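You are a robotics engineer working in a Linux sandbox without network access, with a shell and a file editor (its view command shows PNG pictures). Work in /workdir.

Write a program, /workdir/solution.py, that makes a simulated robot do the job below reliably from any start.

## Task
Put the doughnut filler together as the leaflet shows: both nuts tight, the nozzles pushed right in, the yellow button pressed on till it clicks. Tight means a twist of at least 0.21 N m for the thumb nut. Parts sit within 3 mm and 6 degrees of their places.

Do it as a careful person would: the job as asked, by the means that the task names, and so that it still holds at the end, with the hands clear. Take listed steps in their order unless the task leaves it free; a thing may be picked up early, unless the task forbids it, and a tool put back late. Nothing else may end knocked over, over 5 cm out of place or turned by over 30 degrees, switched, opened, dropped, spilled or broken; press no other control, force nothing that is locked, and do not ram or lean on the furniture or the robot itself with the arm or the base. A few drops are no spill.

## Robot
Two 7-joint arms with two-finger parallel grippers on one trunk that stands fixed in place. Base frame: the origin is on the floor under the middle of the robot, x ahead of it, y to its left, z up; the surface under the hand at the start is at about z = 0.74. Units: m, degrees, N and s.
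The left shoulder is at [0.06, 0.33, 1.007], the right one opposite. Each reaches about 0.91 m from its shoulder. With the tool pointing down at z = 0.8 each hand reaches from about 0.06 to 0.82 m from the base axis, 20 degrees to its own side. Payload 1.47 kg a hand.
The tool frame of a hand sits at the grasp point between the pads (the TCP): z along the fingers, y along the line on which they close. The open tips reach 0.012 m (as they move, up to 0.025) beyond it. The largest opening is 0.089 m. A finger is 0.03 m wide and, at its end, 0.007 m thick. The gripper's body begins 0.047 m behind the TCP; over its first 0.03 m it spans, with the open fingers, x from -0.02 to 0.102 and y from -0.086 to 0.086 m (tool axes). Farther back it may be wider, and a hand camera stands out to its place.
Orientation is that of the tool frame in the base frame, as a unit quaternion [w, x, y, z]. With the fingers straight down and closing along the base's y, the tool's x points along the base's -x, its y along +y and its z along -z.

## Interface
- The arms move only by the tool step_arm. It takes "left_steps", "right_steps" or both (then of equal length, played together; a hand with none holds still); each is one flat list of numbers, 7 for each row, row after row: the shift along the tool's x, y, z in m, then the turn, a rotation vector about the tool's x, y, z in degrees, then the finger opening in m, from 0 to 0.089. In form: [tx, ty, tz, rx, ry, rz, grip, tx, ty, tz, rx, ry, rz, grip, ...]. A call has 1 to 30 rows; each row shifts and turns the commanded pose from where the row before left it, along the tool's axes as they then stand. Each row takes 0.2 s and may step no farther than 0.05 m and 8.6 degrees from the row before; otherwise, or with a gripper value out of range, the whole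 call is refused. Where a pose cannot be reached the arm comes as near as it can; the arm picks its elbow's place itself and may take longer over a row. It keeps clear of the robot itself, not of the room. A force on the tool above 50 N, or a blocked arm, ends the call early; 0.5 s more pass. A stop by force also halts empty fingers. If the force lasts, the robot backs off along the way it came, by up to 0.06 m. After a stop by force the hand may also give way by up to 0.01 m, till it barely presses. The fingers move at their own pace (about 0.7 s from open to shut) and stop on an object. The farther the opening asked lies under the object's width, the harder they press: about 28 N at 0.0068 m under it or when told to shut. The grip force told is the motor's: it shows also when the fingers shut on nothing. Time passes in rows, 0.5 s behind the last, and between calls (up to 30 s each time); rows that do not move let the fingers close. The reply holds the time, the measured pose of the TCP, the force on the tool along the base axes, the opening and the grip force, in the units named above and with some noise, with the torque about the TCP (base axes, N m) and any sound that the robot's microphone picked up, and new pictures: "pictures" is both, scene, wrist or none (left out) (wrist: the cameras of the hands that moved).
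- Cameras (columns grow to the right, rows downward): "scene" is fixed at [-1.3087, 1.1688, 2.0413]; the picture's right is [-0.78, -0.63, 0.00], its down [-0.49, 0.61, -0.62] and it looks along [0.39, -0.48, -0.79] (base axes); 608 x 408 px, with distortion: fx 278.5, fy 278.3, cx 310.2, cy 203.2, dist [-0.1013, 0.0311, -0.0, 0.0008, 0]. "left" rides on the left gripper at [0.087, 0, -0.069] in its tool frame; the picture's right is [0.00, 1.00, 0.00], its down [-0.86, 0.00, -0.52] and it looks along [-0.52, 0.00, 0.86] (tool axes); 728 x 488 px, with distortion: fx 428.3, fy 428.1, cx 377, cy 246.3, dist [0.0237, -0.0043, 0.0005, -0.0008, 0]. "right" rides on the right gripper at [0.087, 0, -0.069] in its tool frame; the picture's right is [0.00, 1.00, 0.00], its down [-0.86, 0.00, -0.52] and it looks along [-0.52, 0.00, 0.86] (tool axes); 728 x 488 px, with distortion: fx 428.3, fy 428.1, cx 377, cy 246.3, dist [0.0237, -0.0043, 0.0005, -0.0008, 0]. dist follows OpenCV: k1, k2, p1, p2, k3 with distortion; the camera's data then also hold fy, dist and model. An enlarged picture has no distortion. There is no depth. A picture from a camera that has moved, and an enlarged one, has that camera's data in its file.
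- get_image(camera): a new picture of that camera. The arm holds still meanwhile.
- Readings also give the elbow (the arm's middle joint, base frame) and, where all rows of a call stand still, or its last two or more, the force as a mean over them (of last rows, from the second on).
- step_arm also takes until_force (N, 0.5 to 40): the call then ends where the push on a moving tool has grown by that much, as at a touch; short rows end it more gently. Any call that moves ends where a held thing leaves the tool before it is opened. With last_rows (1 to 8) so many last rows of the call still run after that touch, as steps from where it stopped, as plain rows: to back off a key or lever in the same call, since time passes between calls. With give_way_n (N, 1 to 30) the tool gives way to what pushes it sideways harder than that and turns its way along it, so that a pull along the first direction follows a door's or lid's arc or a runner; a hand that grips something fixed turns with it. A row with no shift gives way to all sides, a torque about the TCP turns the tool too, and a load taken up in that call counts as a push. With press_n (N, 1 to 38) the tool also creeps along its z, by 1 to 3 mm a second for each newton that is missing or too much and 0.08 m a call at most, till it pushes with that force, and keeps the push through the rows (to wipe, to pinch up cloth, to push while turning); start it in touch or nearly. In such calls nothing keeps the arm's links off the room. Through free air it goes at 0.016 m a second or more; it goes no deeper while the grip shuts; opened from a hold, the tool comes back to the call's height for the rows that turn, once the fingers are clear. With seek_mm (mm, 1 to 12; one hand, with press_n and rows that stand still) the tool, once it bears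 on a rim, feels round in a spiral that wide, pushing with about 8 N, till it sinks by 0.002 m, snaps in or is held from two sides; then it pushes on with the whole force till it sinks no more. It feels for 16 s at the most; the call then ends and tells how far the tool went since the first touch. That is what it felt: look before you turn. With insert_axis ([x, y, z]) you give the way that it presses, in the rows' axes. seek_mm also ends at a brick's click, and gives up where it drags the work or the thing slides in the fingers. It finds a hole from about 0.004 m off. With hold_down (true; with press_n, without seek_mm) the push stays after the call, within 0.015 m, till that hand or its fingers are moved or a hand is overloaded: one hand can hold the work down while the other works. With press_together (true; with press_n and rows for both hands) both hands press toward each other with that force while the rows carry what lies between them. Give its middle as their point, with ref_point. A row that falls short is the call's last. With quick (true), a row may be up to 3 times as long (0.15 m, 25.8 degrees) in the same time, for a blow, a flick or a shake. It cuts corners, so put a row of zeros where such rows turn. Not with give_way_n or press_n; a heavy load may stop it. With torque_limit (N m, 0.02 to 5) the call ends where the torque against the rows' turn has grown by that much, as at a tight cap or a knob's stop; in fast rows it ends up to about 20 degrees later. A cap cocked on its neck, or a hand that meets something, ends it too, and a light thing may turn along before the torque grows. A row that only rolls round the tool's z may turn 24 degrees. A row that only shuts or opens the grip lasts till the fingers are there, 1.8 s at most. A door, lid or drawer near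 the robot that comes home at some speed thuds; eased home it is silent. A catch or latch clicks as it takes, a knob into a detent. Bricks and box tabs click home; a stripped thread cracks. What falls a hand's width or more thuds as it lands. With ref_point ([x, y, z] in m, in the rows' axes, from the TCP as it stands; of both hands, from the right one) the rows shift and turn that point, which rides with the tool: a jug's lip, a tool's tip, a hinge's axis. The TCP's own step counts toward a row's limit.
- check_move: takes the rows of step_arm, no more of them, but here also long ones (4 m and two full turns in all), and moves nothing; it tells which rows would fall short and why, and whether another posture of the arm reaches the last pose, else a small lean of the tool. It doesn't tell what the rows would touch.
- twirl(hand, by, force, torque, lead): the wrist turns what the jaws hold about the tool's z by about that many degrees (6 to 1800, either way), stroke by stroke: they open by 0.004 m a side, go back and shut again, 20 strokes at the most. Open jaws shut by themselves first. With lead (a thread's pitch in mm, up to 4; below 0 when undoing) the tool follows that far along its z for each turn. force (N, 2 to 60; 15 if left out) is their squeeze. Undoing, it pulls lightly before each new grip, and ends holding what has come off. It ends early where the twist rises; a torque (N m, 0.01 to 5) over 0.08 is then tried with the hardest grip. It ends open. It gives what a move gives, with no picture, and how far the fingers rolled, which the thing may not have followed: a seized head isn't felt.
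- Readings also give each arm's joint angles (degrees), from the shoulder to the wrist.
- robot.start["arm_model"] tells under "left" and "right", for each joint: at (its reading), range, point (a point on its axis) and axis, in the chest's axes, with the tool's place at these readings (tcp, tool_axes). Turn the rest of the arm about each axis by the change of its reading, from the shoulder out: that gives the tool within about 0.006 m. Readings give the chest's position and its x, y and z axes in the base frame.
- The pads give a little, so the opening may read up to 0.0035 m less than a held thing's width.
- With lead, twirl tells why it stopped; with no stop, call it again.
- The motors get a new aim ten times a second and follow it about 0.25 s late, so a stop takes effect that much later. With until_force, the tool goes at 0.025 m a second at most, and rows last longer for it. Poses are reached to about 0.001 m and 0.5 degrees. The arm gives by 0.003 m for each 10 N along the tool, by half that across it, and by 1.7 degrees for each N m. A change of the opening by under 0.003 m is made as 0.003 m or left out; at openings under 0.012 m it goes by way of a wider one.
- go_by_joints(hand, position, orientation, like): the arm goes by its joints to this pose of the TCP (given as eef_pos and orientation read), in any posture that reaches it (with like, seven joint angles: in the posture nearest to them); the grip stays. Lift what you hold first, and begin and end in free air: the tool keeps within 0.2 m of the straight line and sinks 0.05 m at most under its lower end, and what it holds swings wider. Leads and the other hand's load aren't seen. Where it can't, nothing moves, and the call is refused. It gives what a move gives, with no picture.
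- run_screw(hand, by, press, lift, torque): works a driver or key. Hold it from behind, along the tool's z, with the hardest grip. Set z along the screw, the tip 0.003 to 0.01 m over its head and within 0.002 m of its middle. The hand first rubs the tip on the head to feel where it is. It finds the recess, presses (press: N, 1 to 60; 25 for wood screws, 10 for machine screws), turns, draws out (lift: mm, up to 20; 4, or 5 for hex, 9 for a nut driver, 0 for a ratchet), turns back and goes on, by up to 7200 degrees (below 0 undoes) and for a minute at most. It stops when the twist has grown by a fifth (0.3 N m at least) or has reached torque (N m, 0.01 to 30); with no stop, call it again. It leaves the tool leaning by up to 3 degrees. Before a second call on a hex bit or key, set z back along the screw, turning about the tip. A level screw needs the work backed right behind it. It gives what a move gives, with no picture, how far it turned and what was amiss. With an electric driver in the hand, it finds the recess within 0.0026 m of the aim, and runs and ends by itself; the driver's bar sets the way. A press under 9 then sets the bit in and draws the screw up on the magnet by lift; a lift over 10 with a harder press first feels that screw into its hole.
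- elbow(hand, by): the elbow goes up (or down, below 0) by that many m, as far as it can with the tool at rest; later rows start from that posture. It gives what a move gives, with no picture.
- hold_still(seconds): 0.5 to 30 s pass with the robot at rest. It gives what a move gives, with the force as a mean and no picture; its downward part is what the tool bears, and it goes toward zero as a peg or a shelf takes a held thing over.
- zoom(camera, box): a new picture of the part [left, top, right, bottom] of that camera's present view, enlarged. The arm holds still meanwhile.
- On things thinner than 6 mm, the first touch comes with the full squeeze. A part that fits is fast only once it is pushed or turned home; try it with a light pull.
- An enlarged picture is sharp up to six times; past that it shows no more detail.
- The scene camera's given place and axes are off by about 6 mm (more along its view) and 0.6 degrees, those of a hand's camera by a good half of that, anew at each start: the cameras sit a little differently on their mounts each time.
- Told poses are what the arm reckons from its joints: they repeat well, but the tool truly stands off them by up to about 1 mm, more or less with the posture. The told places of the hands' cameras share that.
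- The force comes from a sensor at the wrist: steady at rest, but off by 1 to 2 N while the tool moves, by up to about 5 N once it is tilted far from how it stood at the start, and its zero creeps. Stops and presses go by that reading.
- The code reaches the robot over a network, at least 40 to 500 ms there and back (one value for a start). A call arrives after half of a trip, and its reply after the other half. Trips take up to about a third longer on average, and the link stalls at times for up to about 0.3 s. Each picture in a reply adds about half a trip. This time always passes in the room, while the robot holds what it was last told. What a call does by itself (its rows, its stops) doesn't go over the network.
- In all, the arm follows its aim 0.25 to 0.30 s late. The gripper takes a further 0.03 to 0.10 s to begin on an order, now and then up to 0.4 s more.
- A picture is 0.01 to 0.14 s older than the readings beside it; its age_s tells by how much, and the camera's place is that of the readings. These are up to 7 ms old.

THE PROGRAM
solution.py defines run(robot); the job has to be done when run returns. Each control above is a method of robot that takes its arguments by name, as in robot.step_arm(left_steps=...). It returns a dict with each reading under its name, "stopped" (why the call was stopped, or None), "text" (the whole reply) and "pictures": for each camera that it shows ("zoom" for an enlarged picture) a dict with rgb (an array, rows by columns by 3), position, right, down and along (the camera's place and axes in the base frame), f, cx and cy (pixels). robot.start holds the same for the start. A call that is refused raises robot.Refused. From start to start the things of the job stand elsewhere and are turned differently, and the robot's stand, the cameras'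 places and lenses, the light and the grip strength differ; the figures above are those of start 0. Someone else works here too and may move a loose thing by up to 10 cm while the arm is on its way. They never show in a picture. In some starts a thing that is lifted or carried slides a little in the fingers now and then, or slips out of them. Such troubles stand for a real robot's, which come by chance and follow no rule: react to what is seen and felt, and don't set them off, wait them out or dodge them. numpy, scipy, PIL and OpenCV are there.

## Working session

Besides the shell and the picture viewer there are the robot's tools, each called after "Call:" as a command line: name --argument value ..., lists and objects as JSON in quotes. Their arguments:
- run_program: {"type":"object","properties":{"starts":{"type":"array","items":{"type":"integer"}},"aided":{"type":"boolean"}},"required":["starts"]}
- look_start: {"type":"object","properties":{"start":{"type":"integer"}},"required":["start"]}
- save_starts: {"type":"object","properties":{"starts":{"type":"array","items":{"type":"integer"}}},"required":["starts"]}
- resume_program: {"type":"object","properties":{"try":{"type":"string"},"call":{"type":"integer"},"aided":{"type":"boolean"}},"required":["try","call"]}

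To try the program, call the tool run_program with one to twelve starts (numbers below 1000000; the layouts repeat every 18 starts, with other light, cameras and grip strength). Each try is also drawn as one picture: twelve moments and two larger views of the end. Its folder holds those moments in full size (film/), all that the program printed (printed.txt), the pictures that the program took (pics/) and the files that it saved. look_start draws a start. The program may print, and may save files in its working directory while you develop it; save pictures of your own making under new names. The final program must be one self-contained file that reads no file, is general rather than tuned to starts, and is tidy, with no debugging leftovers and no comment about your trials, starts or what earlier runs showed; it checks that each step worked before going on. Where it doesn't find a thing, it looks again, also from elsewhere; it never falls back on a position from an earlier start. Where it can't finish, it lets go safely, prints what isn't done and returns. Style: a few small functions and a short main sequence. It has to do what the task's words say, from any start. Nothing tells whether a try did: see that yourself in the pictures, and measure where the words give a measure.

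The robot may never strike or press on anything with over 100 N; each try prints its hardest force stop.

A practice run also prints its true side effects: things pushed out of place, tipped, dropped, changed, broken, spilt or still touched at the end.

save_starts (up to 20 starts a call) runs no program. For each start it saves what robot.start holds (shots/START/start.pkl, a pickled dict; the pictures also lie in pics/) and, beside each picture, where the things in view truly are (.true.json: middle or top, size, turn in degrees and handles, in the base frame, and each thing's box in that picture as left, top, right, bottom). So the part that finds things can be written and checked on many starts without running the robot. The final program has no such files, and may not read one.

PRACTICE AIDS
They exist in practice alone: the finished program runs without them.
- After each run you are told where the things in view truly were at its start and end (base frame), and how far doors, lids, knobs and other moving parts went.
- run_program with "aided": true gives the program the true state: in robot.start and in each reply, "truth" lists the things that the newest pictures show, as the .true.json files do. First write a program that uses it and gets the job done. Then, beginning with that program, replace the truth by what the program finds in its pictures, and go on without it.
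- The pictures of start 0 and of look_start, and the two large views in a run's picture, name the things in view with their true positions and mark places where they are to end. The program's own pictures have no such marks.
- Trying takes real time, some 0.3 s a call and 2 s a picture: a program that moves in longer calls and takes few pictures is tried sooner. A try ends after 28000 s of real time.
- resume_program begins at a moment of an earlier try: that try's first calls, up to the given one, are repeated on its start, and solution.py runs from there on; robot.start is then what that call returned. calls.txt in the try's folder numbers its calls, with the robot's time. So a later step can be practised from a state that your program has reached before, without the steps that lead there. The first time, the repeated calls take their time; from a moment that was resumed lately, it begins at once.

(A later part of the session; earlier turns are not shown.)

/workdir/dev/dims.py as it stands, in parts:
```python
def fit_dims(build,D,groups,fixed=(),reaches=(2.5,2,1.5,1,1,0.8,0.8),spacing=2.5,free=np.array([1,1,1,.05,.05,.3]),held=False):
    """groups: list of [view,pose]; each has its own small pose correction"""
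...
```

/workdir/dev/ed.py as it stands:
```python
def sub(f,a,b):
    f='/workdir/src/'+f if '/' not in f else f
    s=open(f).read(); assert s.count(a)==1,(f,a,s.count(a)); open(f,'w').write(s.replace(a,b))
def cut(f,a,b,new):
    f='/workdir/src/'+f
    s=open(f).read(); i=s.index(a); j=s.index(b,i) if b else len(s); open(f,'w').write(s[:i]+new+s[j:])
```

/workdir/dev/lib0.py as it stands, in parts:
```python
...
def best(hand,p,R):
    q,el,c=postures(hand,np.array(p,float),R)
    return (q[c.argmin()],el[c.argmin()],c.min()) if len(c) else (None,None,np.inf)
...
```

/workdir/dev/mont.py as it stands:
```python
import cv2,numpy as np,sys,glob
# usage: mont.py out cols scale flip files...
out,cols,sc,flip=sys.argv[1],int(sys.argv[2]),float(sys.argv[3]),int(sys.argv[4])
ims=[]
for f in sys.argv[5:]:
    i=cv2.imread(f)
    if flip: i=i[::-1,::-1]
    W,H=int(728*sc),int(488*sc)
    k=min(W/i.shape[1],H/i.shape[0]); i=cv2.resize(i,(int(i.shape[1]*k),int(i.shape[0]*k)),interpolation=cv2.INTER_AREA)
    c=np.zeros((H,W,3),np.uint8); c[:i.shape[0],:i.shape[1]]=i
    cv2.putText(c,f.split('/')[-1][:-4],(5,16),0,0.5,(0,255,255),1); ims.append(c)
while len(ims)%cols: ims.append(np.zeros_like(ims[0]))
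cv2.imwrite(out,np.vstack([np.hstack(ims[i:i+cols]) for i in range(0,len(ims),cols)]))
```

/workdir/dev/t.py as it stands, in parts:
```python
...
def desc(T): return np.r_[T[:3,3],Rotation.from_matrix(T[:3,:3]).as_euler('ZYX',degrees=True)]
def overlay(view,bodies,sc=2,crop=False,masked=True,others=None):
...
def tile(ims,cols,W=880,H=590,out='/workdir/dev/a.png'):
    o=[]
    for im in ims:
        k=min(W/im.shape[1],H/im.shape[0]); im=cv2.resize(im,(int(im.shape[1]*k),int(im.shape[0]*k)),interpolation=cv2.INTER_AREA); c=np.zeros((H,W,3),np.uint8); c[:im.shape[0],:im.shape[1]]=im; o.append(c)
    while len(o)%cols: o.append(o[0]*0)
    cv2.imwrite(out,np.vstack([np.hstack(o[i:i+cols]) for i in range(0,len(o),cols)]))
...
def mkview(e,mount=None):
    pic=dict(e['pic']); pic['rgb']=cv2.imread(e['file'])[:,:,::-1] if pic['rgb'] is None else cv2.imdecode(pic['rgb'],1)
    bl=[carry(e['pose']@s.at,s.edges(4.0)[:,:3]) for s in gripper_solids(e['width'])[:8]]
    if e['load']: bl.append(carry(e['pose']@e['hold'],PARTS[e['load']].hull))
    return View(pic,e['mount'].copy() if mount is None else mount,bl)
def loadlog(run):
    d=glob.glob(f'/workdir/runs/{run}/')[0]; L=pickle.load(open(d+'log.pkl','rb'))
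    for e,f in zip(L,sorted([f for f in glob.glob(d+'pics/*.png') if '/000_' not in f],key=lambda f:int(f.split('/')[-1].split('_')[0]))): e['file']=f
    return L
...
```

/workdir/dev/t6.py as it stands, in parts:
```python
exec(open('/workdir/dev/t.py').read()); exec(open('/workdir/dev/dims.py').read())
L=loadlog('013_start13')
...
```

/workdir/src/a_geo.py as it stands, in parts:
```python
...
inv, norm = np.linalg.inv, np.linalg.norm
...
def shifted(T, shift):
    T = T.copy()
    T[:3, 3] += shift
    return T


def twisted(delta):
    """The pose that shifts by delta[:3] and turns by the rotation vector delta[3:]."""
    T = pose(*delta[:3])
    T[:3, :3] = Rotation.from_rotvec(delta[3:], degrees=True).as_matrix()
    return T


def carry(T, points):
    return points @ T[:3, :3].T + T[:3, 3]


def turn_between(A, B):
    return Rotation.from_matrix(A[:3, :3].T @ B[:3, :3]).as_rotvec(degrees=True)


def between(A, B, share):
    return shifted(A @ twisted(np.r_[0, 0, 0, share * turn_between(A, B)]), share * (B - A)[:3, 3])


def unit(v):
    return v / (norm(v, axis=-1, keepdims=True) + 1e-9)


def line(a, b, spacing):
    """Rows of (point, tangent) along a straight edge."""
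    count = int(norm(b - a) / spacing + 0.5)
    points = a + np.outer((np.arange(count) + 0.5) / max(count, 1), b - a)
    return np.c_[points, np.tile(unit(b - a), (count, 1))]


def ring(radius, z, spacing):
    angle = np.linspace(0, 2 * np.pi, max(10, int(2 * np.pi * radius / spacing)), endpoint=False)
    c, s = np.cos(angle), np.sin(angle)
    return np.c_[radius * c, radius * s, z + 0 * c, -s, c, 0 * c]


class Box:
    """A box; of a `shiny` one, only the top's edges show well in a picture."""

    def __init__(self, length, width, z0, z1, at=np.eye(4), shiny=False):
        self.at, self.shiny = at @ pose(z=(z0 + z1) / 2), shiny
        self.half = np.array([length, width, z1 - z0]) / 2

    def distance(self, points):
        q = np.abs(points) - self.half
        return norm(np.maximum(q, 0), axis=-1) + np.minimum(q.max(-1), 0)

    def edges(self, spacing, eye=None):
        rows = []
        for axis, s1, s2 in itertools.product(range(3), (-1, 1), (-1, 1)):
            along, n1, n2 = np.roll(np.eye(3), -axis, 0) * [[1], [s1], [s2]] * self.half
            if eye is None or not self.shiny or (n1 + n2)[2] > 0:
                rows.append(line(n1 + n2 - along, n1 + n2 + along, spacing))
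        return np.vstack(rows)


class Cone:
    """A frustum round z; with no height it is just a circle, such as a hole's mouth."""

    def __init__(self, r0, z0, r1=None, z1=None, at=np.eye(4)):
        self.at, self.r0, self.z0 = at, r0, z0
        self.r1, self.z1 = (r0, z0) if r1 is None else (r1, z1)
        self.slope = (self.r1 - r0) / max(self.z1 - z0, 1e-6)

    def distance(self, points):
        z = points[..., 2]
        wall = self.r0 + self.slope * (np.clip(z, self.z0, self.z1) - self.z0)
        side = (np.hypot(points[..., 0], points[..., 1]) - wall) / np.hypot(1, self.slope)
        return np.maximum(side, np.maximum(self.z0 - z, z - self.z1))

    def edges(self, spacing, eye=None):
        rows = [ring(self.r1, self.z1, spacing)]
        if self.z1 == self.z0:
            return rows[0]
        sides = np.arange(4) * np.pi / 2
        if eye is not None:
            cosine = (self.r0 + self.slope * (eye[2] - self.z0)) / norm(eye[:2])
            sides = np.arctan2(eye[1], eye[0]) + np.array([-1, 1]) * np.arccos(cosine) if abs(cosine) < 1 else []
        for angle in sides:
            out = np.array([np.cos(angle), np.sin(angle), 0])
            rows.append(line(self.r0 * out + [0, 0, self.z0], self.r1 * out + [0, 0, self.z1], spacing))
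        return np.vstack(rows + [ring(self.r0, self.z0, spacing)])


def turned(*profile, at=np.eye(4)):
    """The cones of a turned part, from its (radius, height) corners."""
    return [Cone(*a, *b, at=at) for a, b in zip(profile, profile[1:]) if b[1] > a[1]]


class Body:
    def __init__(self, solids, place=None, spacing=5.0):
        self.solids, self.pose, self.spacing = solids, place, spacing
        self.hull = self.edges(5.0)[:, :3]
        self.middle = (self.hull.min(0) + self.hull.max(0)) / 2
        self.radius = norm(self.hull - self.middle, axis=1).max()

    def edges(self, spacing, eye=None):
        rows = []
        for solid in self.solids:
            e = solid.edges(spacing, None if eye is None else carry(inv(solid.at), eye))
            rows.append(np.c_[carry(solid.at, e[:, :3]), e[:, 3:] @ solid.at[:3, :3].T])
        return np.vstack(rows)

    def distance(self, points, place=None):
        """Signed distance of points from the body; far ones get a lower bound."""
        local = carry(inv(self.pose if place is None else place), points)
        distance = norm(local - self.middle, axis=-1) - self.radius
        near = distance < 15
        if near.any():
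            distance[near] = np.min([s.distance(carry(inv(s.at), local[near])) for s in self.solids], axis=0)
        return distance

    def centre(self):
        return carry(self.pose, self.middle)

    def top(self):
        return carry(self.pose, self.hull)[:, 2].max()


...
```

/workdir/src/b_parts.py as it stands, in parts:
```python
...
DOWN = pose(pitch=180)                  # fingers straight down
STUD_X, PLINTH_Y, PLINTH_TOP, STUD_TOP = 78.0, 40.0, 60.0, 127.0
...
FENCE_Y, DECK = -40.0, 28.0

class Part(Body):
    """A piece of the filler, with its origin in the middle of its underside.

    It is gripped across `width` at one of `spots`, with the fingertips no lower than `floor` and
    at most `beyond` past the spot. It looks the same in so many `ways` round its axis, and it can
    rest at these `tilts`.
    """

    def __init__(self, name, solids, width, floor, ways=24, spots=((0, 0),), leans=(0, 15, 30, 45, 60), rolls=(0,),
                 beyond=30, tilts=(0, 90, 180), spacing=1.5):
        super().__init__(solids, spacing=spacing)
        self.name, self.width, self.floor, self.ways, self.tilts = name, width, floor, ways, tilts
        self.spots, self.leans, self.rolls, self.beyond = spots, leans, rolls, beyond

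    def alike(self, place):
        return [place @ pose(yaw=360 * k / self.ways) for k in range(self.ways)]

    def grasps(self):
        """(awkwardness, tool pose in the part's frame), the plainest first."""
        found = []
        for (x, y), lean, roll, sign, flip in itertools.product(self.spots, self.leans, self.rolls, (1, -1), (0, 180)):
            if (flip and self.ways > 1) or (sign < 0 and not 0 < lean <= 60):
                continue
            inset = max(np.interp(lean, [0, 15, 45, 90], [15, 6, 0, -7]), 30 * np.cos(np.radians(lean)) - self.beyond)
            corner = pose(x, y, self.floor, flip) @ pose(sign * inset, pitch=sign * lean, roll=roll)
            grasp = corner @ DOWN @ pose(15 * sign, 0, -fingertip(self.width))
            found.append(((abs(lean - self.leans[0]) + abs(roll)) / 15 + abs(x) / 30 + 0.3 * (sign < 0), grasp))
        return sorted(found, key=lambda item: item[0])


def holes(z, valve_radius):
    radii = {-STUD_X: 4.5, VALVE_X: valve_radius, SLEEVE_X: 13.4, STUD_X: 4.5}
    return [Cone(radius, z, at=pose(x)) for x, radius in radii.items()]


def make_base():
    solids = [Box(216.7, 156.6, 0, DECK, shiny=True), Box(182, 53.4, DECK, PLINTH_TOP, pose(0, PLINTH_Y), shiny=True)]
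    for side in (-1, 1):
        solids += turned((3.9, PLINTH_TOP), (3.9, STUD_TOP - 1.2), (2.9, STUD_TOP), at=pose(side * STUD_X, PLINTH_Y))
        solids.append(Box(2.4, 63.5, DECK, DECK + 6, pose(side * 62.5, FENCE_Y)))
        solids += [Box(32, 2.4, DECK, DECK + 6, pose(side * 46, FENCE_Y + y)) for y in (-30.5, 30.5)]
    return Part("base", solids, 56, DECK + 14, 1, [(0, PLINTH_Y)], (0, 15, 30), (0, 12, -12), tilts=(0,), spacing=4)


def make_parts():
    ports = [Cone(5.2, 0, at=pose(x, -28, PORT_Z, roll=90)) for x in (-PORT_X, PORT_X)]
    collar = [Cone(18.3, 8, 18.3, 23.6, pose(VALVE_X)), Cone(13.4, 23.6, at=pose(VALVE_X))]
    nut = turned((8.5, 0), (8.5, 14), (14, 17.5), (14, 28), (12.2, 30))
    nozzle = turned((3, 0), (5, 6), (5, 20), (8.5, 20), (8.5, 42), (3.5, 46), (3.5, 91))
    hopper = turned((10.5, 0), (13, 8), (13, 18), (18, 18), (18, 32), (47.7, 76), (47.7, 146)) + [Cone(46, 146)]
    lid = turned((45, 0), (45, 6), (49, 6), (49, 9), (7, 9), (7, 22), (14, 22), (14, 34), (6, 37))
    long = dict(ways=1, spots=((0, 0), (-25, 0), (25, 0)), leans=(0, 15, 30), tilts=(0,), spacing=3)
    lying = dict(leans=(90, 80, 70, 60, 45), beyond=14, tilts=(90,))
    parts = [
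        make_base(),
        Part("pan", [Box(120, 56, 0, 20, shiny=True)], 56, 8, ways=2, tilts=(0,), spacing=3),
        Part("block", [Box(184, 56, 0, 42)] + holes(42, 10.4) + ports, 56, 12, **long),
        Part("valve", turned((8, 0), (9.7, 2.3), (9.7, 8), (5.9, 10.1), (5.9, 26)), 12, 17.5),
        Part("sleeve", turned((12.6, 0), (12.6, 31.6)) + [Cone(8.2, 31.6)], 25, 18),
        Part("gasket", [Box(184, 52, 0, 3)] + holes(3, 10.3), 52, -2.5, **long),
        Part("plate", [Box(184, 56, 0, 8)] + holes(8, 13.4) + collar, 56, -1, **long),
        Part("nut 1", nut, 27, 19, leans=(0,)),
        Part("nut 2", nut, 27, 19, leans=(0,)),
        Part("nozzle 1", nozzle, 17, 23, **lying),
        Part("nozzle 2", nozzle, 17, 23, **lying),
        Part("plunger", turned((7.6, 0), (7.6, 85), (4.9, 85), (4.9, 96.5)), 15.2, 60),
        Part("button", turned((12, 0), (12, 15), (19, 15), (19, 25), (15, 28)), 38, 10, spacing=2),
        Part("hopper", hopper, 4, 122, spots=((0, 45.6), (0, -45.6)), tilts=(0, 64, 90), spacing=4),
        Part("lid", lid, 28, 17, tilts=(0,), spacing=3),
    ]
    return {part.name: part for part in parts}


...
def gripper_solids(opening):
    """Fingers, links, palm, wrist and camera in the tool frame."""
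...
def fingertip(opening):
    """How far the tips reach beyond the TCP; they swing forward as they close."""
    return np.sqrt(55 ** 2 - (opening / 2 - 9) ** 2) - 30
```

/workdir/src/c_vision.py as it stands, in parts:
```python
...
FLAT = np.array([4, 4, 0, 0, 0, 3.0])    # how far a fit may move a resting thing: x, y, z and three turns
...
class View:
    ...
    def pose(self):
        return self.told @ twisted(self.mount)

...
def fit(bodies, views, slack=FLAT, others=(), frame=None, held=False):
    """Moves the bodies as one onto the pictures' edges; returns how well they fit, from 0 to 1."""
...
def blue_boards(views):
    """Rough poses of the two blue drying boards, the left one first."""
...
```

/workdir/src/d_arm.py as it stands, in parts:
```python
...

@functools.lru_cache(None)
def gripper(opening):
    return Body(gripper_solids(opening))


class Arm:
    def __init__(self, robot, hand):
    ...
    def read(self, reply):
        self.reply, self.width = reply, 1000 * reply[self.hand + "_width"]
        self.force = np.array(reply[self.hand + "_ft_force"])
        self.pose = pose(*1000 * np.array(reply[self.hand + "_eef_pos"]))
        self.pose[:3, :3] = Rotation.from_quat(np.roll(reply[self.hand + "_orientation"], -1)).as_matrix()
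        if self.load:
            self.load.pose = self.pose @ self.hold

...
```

View /workdir/dev/a.png

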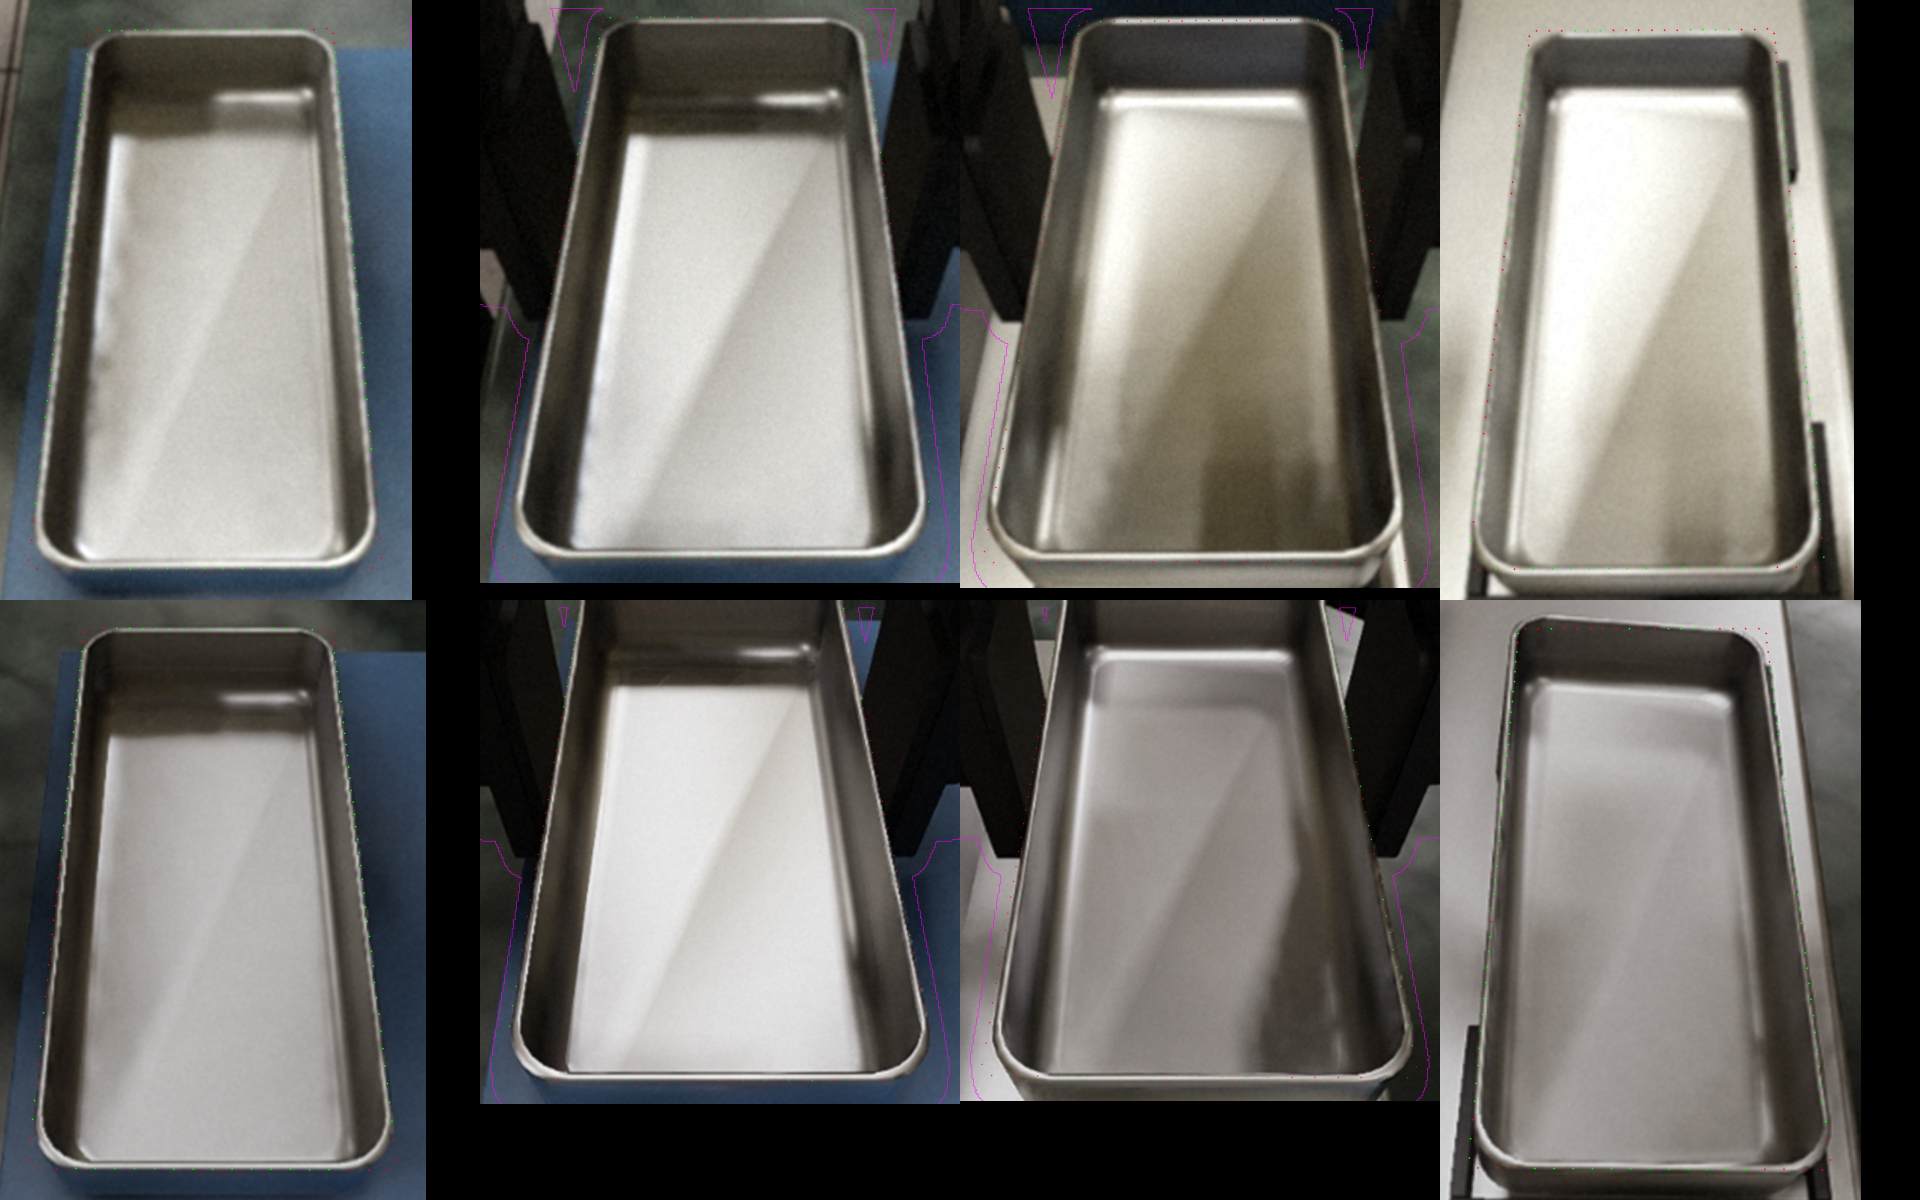

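```bash
cd /workdir && cat > dev/x1.py <<'E'
exec(open('/workdir/dev/t.py').read())
L=loadlog('016_start14'); print(len(L))
V=[mkview(e) for e in L]
print([desc(b) for b in blue_boards(V)])
tile([v.rgb[::-1,::-1,::-1] for v in V],4,480,322)
E
python3 dev/x1.py; python3 dev/mont.py dev/b.png 2 1 1 $(ls runs/016_start9/pics/*.png | tail -2) $(ls runs/016_start11/pics/*.png | tail -2)
```

```text
14
[array([569.65, 319.1 , 740.  ,  87.21,   0.  ,   0.  ]), array([ 545. , -297.5,  740. ,    0. ,    0. ,    0. ])]
```

View /workdir/dev/a.png

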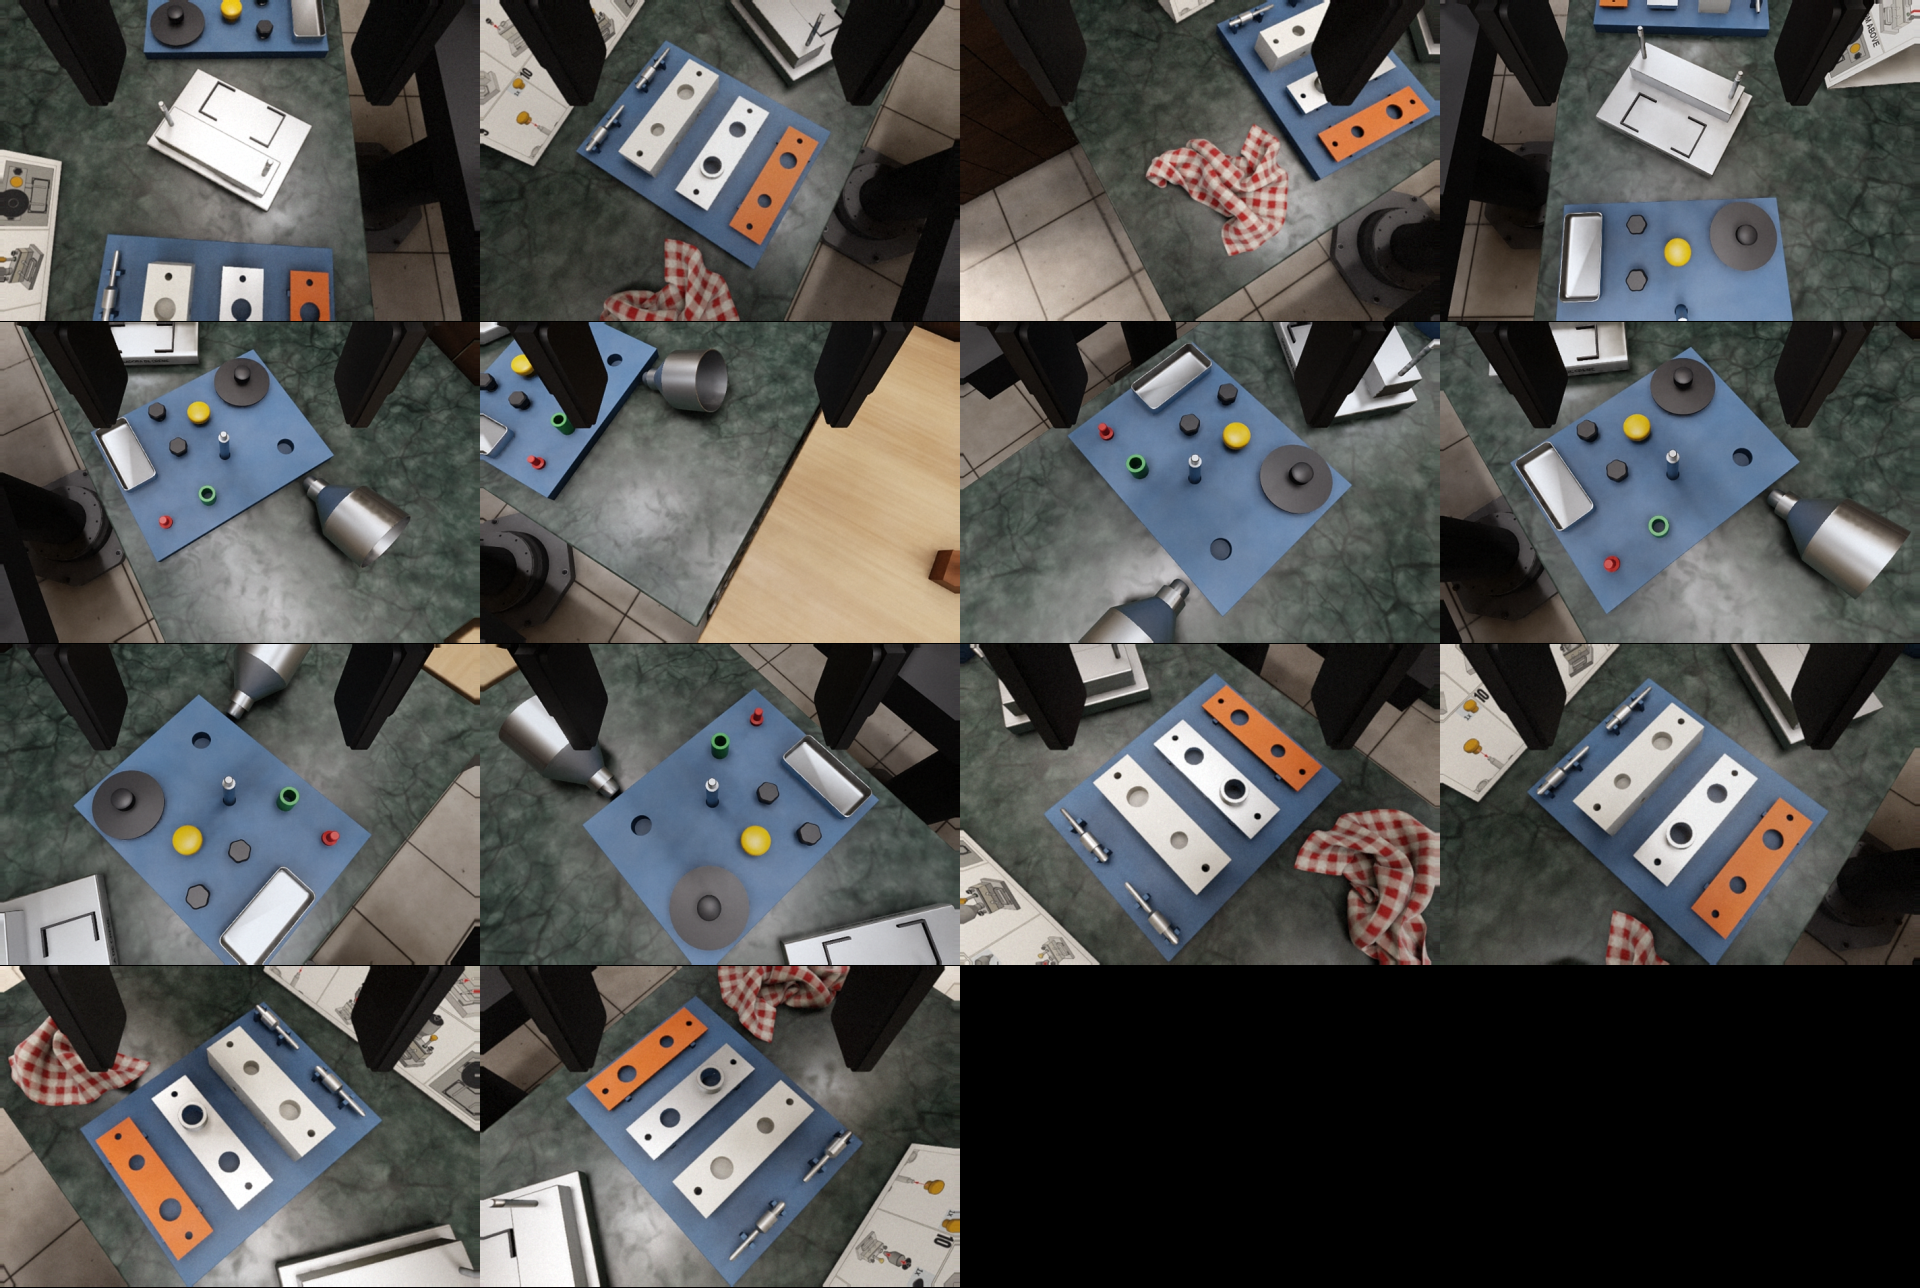

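View /workdir/dev/b.png

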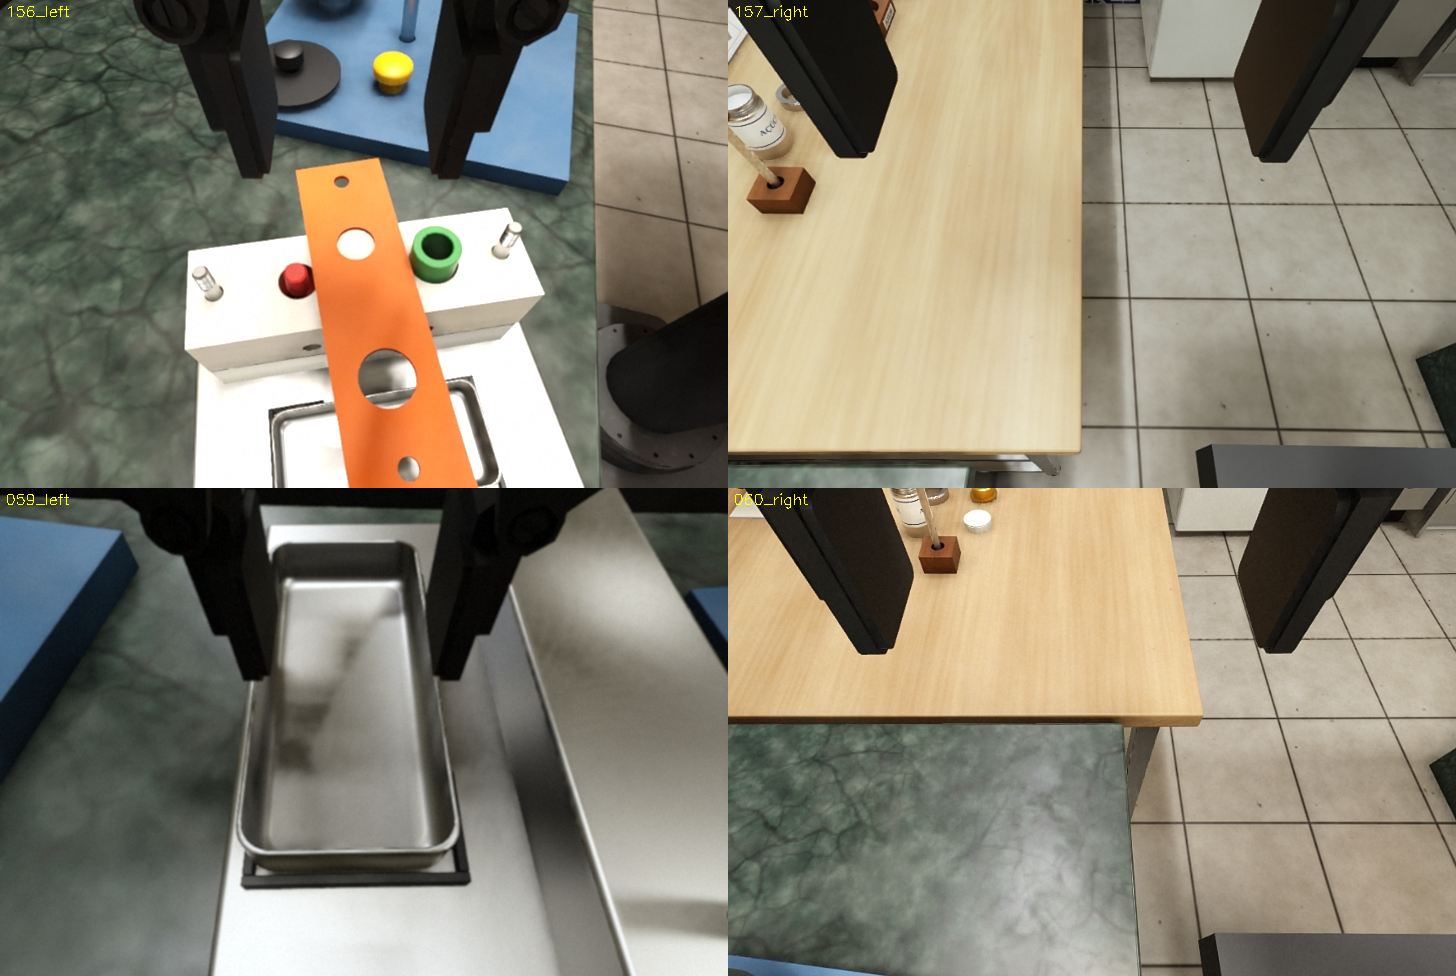

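```bash
cd /workdir && cat > dev/x1.py <<'E'
exec(open('/workdir/dev/t.py').read()); exec(open('/workdir/dev/dims.py').read())
class Knob(Cone):
    def __init__(s,r,lobe,z0,z1,top_only=False): super().__init__(r-lobe,z0,r-lobe,z1); s.lobe=lobe; s.r=r; s.t=top_only
    def edges(s,spacing,eye=None):
        a=np.linspace(0,2*np.pi,60,endpoint=False); r=s.r+s.lobe*np.cos(6*a); P=np.c_[r*np.cos(a),r*np.sin(a),0*a]
        t=unit(np.roll(P,-1,0)-np.roll(P,1,0))
        return np.vstack([np.c_[P+[0,0,z],t] for z in ((s.z1,) if s.t else (s.z0,s.z1))])
def build(D): return [Knob(D['r'],D['a'],D['z0'],D['z1'])]+turned((D['rs'],7),(D['rs'],14))
G=[];ims=[]
for run in ('016_start13','016_start0','016_start1'):
    L=loadlog(run)
    for i in (44,45,46):
        e=L[i]; v=mkview(e); T=L[43]['poses']['nut 1']
        b=Body(build(dict(r=14,a=0.7,z0=17.5,z1=28.5,rs=8.5)),spacing=1.5); best=(0,)
        for yaw in (0,15,30,45):
            b.pose=T@pose(yaw=yaw); q=fit([b],[v],FLAT); best=max(best,(q,yaw,b.pose),key=lambda x:x[0])
        print(run,i,best[:2],desc(inv(T)@best[2])); G.append([v,best[2]])
D,b=fit_dims(build,dict(r=14,a=0.7,z0=17.5,z1=28.5,rs=8.5),G,free=np.array([1,1,.01,.05,.05,3]),spacing=1.5)
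for v,T in G:
    b.pose=T; ims.append(overlay(v,[b],6,True))
tile(ims,3,520,420)
E
python3 dev/x1.py
```

```text
016_start13 44 (np.float64(0.3985011232570099), 30) [-0.01  1.03  0.   29.89  0.    0.  ]
016_start13 45 (np.float64(0.6339443047666339), 30) [ 0.22 -0.24 -0.   30.1  -0.   -0.  ]
016_start13 46 (np.float64(0.6089771679713133), 30) [ 0.57 -0.35 -0.   30.08 -0.    0.  ]
016_start0 44 (np.float64(0.3827726145108489), 30) [-0.58 -0.02  0.   29.73 -0.   -0.  ]
016_start0 45 (np.float64(0.6595678850081822), 30) [-0.06  0.47 -0.   30.09  0.    0.  ]
016_start0 46 (np.float64(0.6672897556436895), 30) [-0.21  0.22 -0.   30.31  0.    0.  ]
016_start1 44 (np.float64(0.5065044753028132), 30) [ 0.08 -0.04  0.   29.91 -0.    0.  ]
016_start1 45 (np.float64(0.6772257480359273), 30) [-0.14  0.39  0.   30.43  0.    0.  ]
016_start1 46 (np.float64(0.6191875324137733), 30) [ 0.09  0.59 -0.   30.3   0.    0.  ]
{'r': 14.41, 'a': 0.63, 'z0': 17.77, 'z1': 26.98, 'rs': 10.52} 0.679
```

View /workdir/dev/a.png

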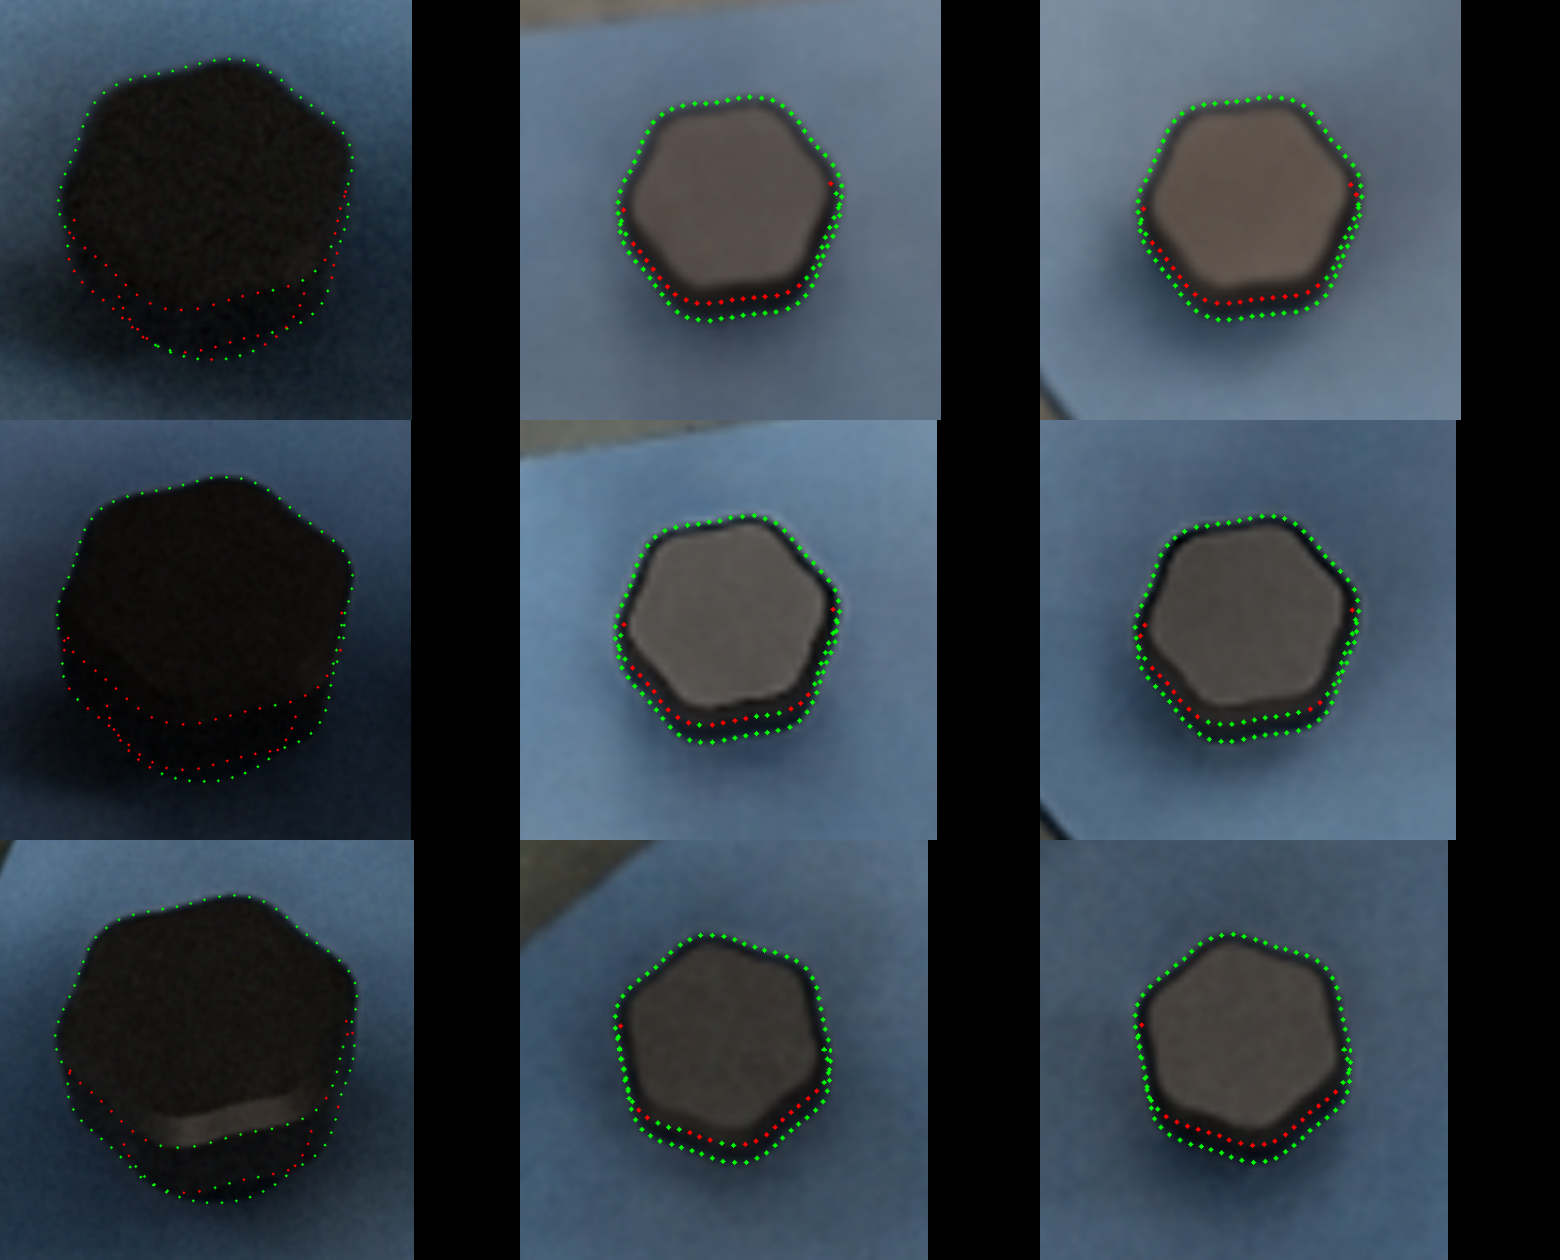

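```bash
cd /workdir && cp -r src src_v1 && python3 - <<'E'
exec(open('/workdir/dev/ed.py').read())
# ---- geometry
cut('a_geo.py','def between(','def unit(','''def between(A, B, share):
    return shifted(A @ twisted(np.r_[0, 0, 0, share * turn_between(A, B)]), share * (B - A)[:3, 3])


''')
cut('a_geo.py','def ring(','class Box:','''def ring(radius, z, spacing, lobes):
    angle = np.linspace(0, 2 * np.pi, max(10, int(2 * np.pi * radius / spacing)), endpoint=False)
    radius = radius - lobes * np.cos(6 * angle)
    points = np.c_[radius * np.cos(angle), radius * np.sin(angle), np.full(len(angle), z)]
    return np.c_[points, unit(np.roll(points, 1, 0) - np.roll(points, -1, 0))]


''')
cut('a_geo.py','class Cone:','class Body:','''class Cone:
    """A frustum round z, with six `lobes` this high; with no height it is just a circle, such as a hole's mouth."""

    def __init__(self, r0, z0, r1=None, z1=None, at=np.eye(4), lobes=0.0):
        self.at, self.r0, self.z0, self.lobes = at, r0, z0, lobes
        self.r1, self.z1 = (r0, z0) if r1 is None else (r1, z1)
        self.slope = (self.r1 - r0) / max(self.z1 - z0, 1e-6)

    def distance(self, points):
        z = points[..., 2]
        wall = self.r0 - self.lobes + self.slope * (np.clip(z, self.z0, self.z1) - self.z0)
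        side = (np.hypot(points[..., 0], points[..., 1]) - wall) / np.hypot(1, self.slope)
        return np.maximum(side, np.maximum(self.z0 - z, z - self.z1))

    def edges(self, spacing, eye=None):
        rows = [ring(self.r1, self.z1, spacing, self.lobes)]
        if self.z1 == self.z0:
            return rows[0]
        sides = np.arange(4) * np.pi / 2
        if eye is not None:
            cosine = (self.r0 + self.slope * (eye[2] - self.z0)) / norm(eye[:2])
            sides = np.arctan2(eye[1], eye[0]) + np.array([-1, 1]) * np.arccos(cosine) if abs(cosine) < 1 else []
        for angle in sides:
            out = np.array([np.cos(angle), np.sin(angle), 0])
            rows.append(line(self.r0 * out + [0, 0, self.z0], self.r1 * out + [0, 0, self.z1], spacing))
        return np.vstack(rows + [ring(self.r0, self.z0, spacing, self.lobes)])


def turned(*profile, **options):
    """The cones of a turned part, from its (radius, height) corners."""
    return [Cone(*a, *b, **options) for a, b in zip(profile, profile[1:]) if b[1] > a[1]]


''')
# ---- parts
cut('b_parts.py','class Part(Body):','def holes(','''class Part(Body):
    """A piece of the filler, with its origin in the middle of its underside.

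    It is pinched across `width` at one of `spots`, which then lies one of `depths` behind the fingertips.
    It fits in so many `ways` round its axis, it can rest at these `tilts`, and it may have a telling `hue`.
    """

    def __init__(self, name, solids, width, spots, depths, ways=24, leans=range(-165, 181, 15), rolls=(0,),
                 tilts=(0,), hue=None, spacing=1.5):
        super().__init__(solids, spacing=spacing)
        self.name, self.width, self.ways, self.tilts, self.hue = name, width, ways, tilts, hue
        self.choices, self.depths = (spots, leans, rolls, depths), depths

    def alike(self, place):
        return [place @ pose(yaw=360 * k / self.ways) for k in range(self.ways)]

    @functools.cached_property
    def grasps(self):
        """(awkwardness, tool pose in the part's frame), the plainest first."""
        found, spots = [], self.choices[0]
        offsets, flips = ((0, 10, -10), (0,)) if self.ways > 2 else ((0,), (0, 180)[:3 - self.ways])
        for spot, lean, roll, depth, offset, flip in itertools.product(*self.choices, offsets, flips):
            grasp = pose(*spot, flip, lean, roll) @ DOWN @ pose(offset, 0, depth - fingertip(self.width))
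            if self.width < 5 or self.distance(carry(grasp, gripper(self.width + 6).hull), np.eye(4)).min() > 0:
                cost = (norm(np.subtract(spot, spots[0])) + abs(depth - self.depths[0]) + abs(offset)) / 20
                found.append((cost + (abs(roll) + min(abs(lean), abs(abs(lean) - 90) + 15)) / 30, grasp))
        return sorted(found, key=lambda item: item[0])


''')
sub('b_parts.py','''    return Part("base", solids, 56, DECK + 14, 1, [(0, PLINTH_Y)], (0, 15, 30), (0, 12, -12), tilts=(0,), spacing=4)''',
'''    spots = [(x, PLINTH_Y, PLINTH_TOP) for x in (0, -25, 25)]
    return Part("base", solids, 56, spots, [20], 1, (0, 15, -15, 30, -30), (0, 12, -12), spacing=4)''')
cut('b_parts.py','    nut = turned(','    return {part.name','''    pan = [Box(120, 56, 0, 20, shiny=True), Box(117.6, 53.6, 19, 20, shiny=True)]
    valve = turned((8, 0), (9.7, 2.3), (9.7, 8), (5.9, 10.1), (5.9, 26))
    sleeve = turned((12.6, 0), (12.6, 31.6)) + [Cone(8.2, 31.6), Cone(8.2, 0)]
    nut = turned((8.5, 0), (8.5, 17.5)) + turned((14.4, 17.5), (14.4, 27.5), (12.4, 30), lobes=0.63)
    nozzle = turned((3, 0), (5, 6), (5, 20), (8.5, 20), (8.5, 42), (3.5, 46), (3.5, 91))
    plunger = turned((7.6, 0), (7.6, 85), (4.9, 85), (4.9, 96.5))
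    button = turned((12, 0), (12, 15), (19, 15), (19, 25), (15, 28))
    hopper = turned((10.5, 0), (13, 8), (13, 18), (18, 18), (18, 32), (47.7, 76), (47.7, 146)) + [Cone(46, 146)]
    lid = turned((45, 0), (45, 6), (49, 6), (49, 9), (7, 9), (7, 22), (14, 22), (14, 34), (6, 37))
    flat, along = dict(leans=(0, 15, -15, 30, -30, 45, -45), spacing=3), (0, -25, 25, -50, 50)
    parts = [
        make_base(),
        Part("pan", pan, 56, [(x, 0, 20) for x in along[:3]], (12, 7), 2, **flat),
        Part("block", [Box(184, 56, 0, 42)] + holes(42, 10.4) + ports, 56, [(x, 0, 30) for x in along], (18, 8), 1, **flat),
        Part("valve", valve, 12, [(0, 0, 22)], (4.5, 9), tilts=(0, 102), hue=0),
        Part("sleeve", sleeve, 25, [(0, 0, 25), (0, 0, 18)], (7, 4), tilts=(0, 90), hue=135),
        Part("gasket", [Box(184, 52, 0, 3)] + holes(3, 10.3), 52, [(x, 0, 1.5) for x in along], (4, 1), 1, hue=22, **flat),
        Part("plate", [Box(184, 56, 0, 8)] + holes(8, 13.4) + collar, 56, [(x, 0, 4) for x in along], (5, 2), 1, **flat),
        *(Part(f"nut {n}", nut, 28.5, [(0, 0, 23)], (4.5, 9), tilts=(0, 71, 90, 180)) for n in (1, 2)),
        *(Part(f"nozzle {n}", nozzle, 17, [(0, 0, 33)], (7, 11, 4), tilts=(90,)) for n in (1, 2)),
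        Part("plunger", plunger, 15.2, [(0, 0, 72), (0, 0, 55)], (12, 5), tilts=(0, 90)),
        Part("button", button, 38, [(0, 0, 20)], (10, 5), tilts=(0, 65, 90, 180), hue=50, spacing=2),
        Part("hopper", hopper, 4, [(0, 45.6, 134), (0, -45.6, 134)], (12, 5), leans=range(-60, 61, 15), tilts=(0, 64, 90), spacing=4),
        Part("lid", lid, 28, [(0, 0, 28)], (11, 5), spacing=3),
    ]
''')
s=open('src/b_parts.py').read()
s+='''

@functools.lru_cache(None)
def gripper(opening):
    return Body(gripper_solids(opening))
'''
open('src/b_parts.py','w').write(s)
sub('d_arm.py','''@functools.lru_cache(None)
def gripper(opening):
    return Body(gripper_solids(opening))


''','')
E
cat dev/lay.py; ls shots | tr '\n' ' '
```

```text
exec(open('/workdir/dev/t.py').read())
def layout(s):
    th={}
    for f in glob.glob(f'/workdir/shots/{s}/pics/*.true.json'):
        for t in json.load(open(f))['things']: th[t['name']]=t
    bench=Bench(FakeRobot)
    def P(n): t=th[n]; return pose(t['centre'][0]*1000,t['centre'][1]*1000,t['foot_top_z'][0]*1000,t['yaw'])
    bench.parts['base'].pose=P('doughnut filler base')
    bench.boards[0].pose=P('pump block')@inv(RESTS[0]['block'])
    for n,k in (('drip pan','pan'),('hopper lid','lid'),('plunger button','button')):
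        if n in th: bench.boards[1].pose=P(n)@inv(RESTS[1][k]); break
    for b,r in zip(bench.boards,RESTS):
        for n,T in r.items(): bench.parts[n].pose=b.pose@T
    return bench,th
def lean(T): return round(np.degrees(np.arccos(np.clip(-T[2,2],-1,1))))
if __name__=='__main__':
  for s in map(int,sys.argv[1:]):
    bench,th=layout(s); out=[]; t=time.time()
    for st in STEPS:
        part=bench.parts[st.part]; p=plan_move(bench,part,seat_of(bench,st),approach_of(bench,st))
        out.append(f"{st.part[:4]}{st.part[-1] if st.part[-1] in '12' else ''}:"+(f"{p.arm.hand[0]}{lean(p.source@p.grasp)}/{lean(p.target@p.grasp)}({p.cost:.1f})" if p else 'NONE'))
        part.pose=seat_of(bench,st)
    print(s,desc(bench.parts['base'].pose)[[0,1,3]].round(),' '.join(out),round(time.time()-t),flush=True)
0 1 10 11 12 13 14 15 16 17 2 3 4 5 6 7 8 9 
```

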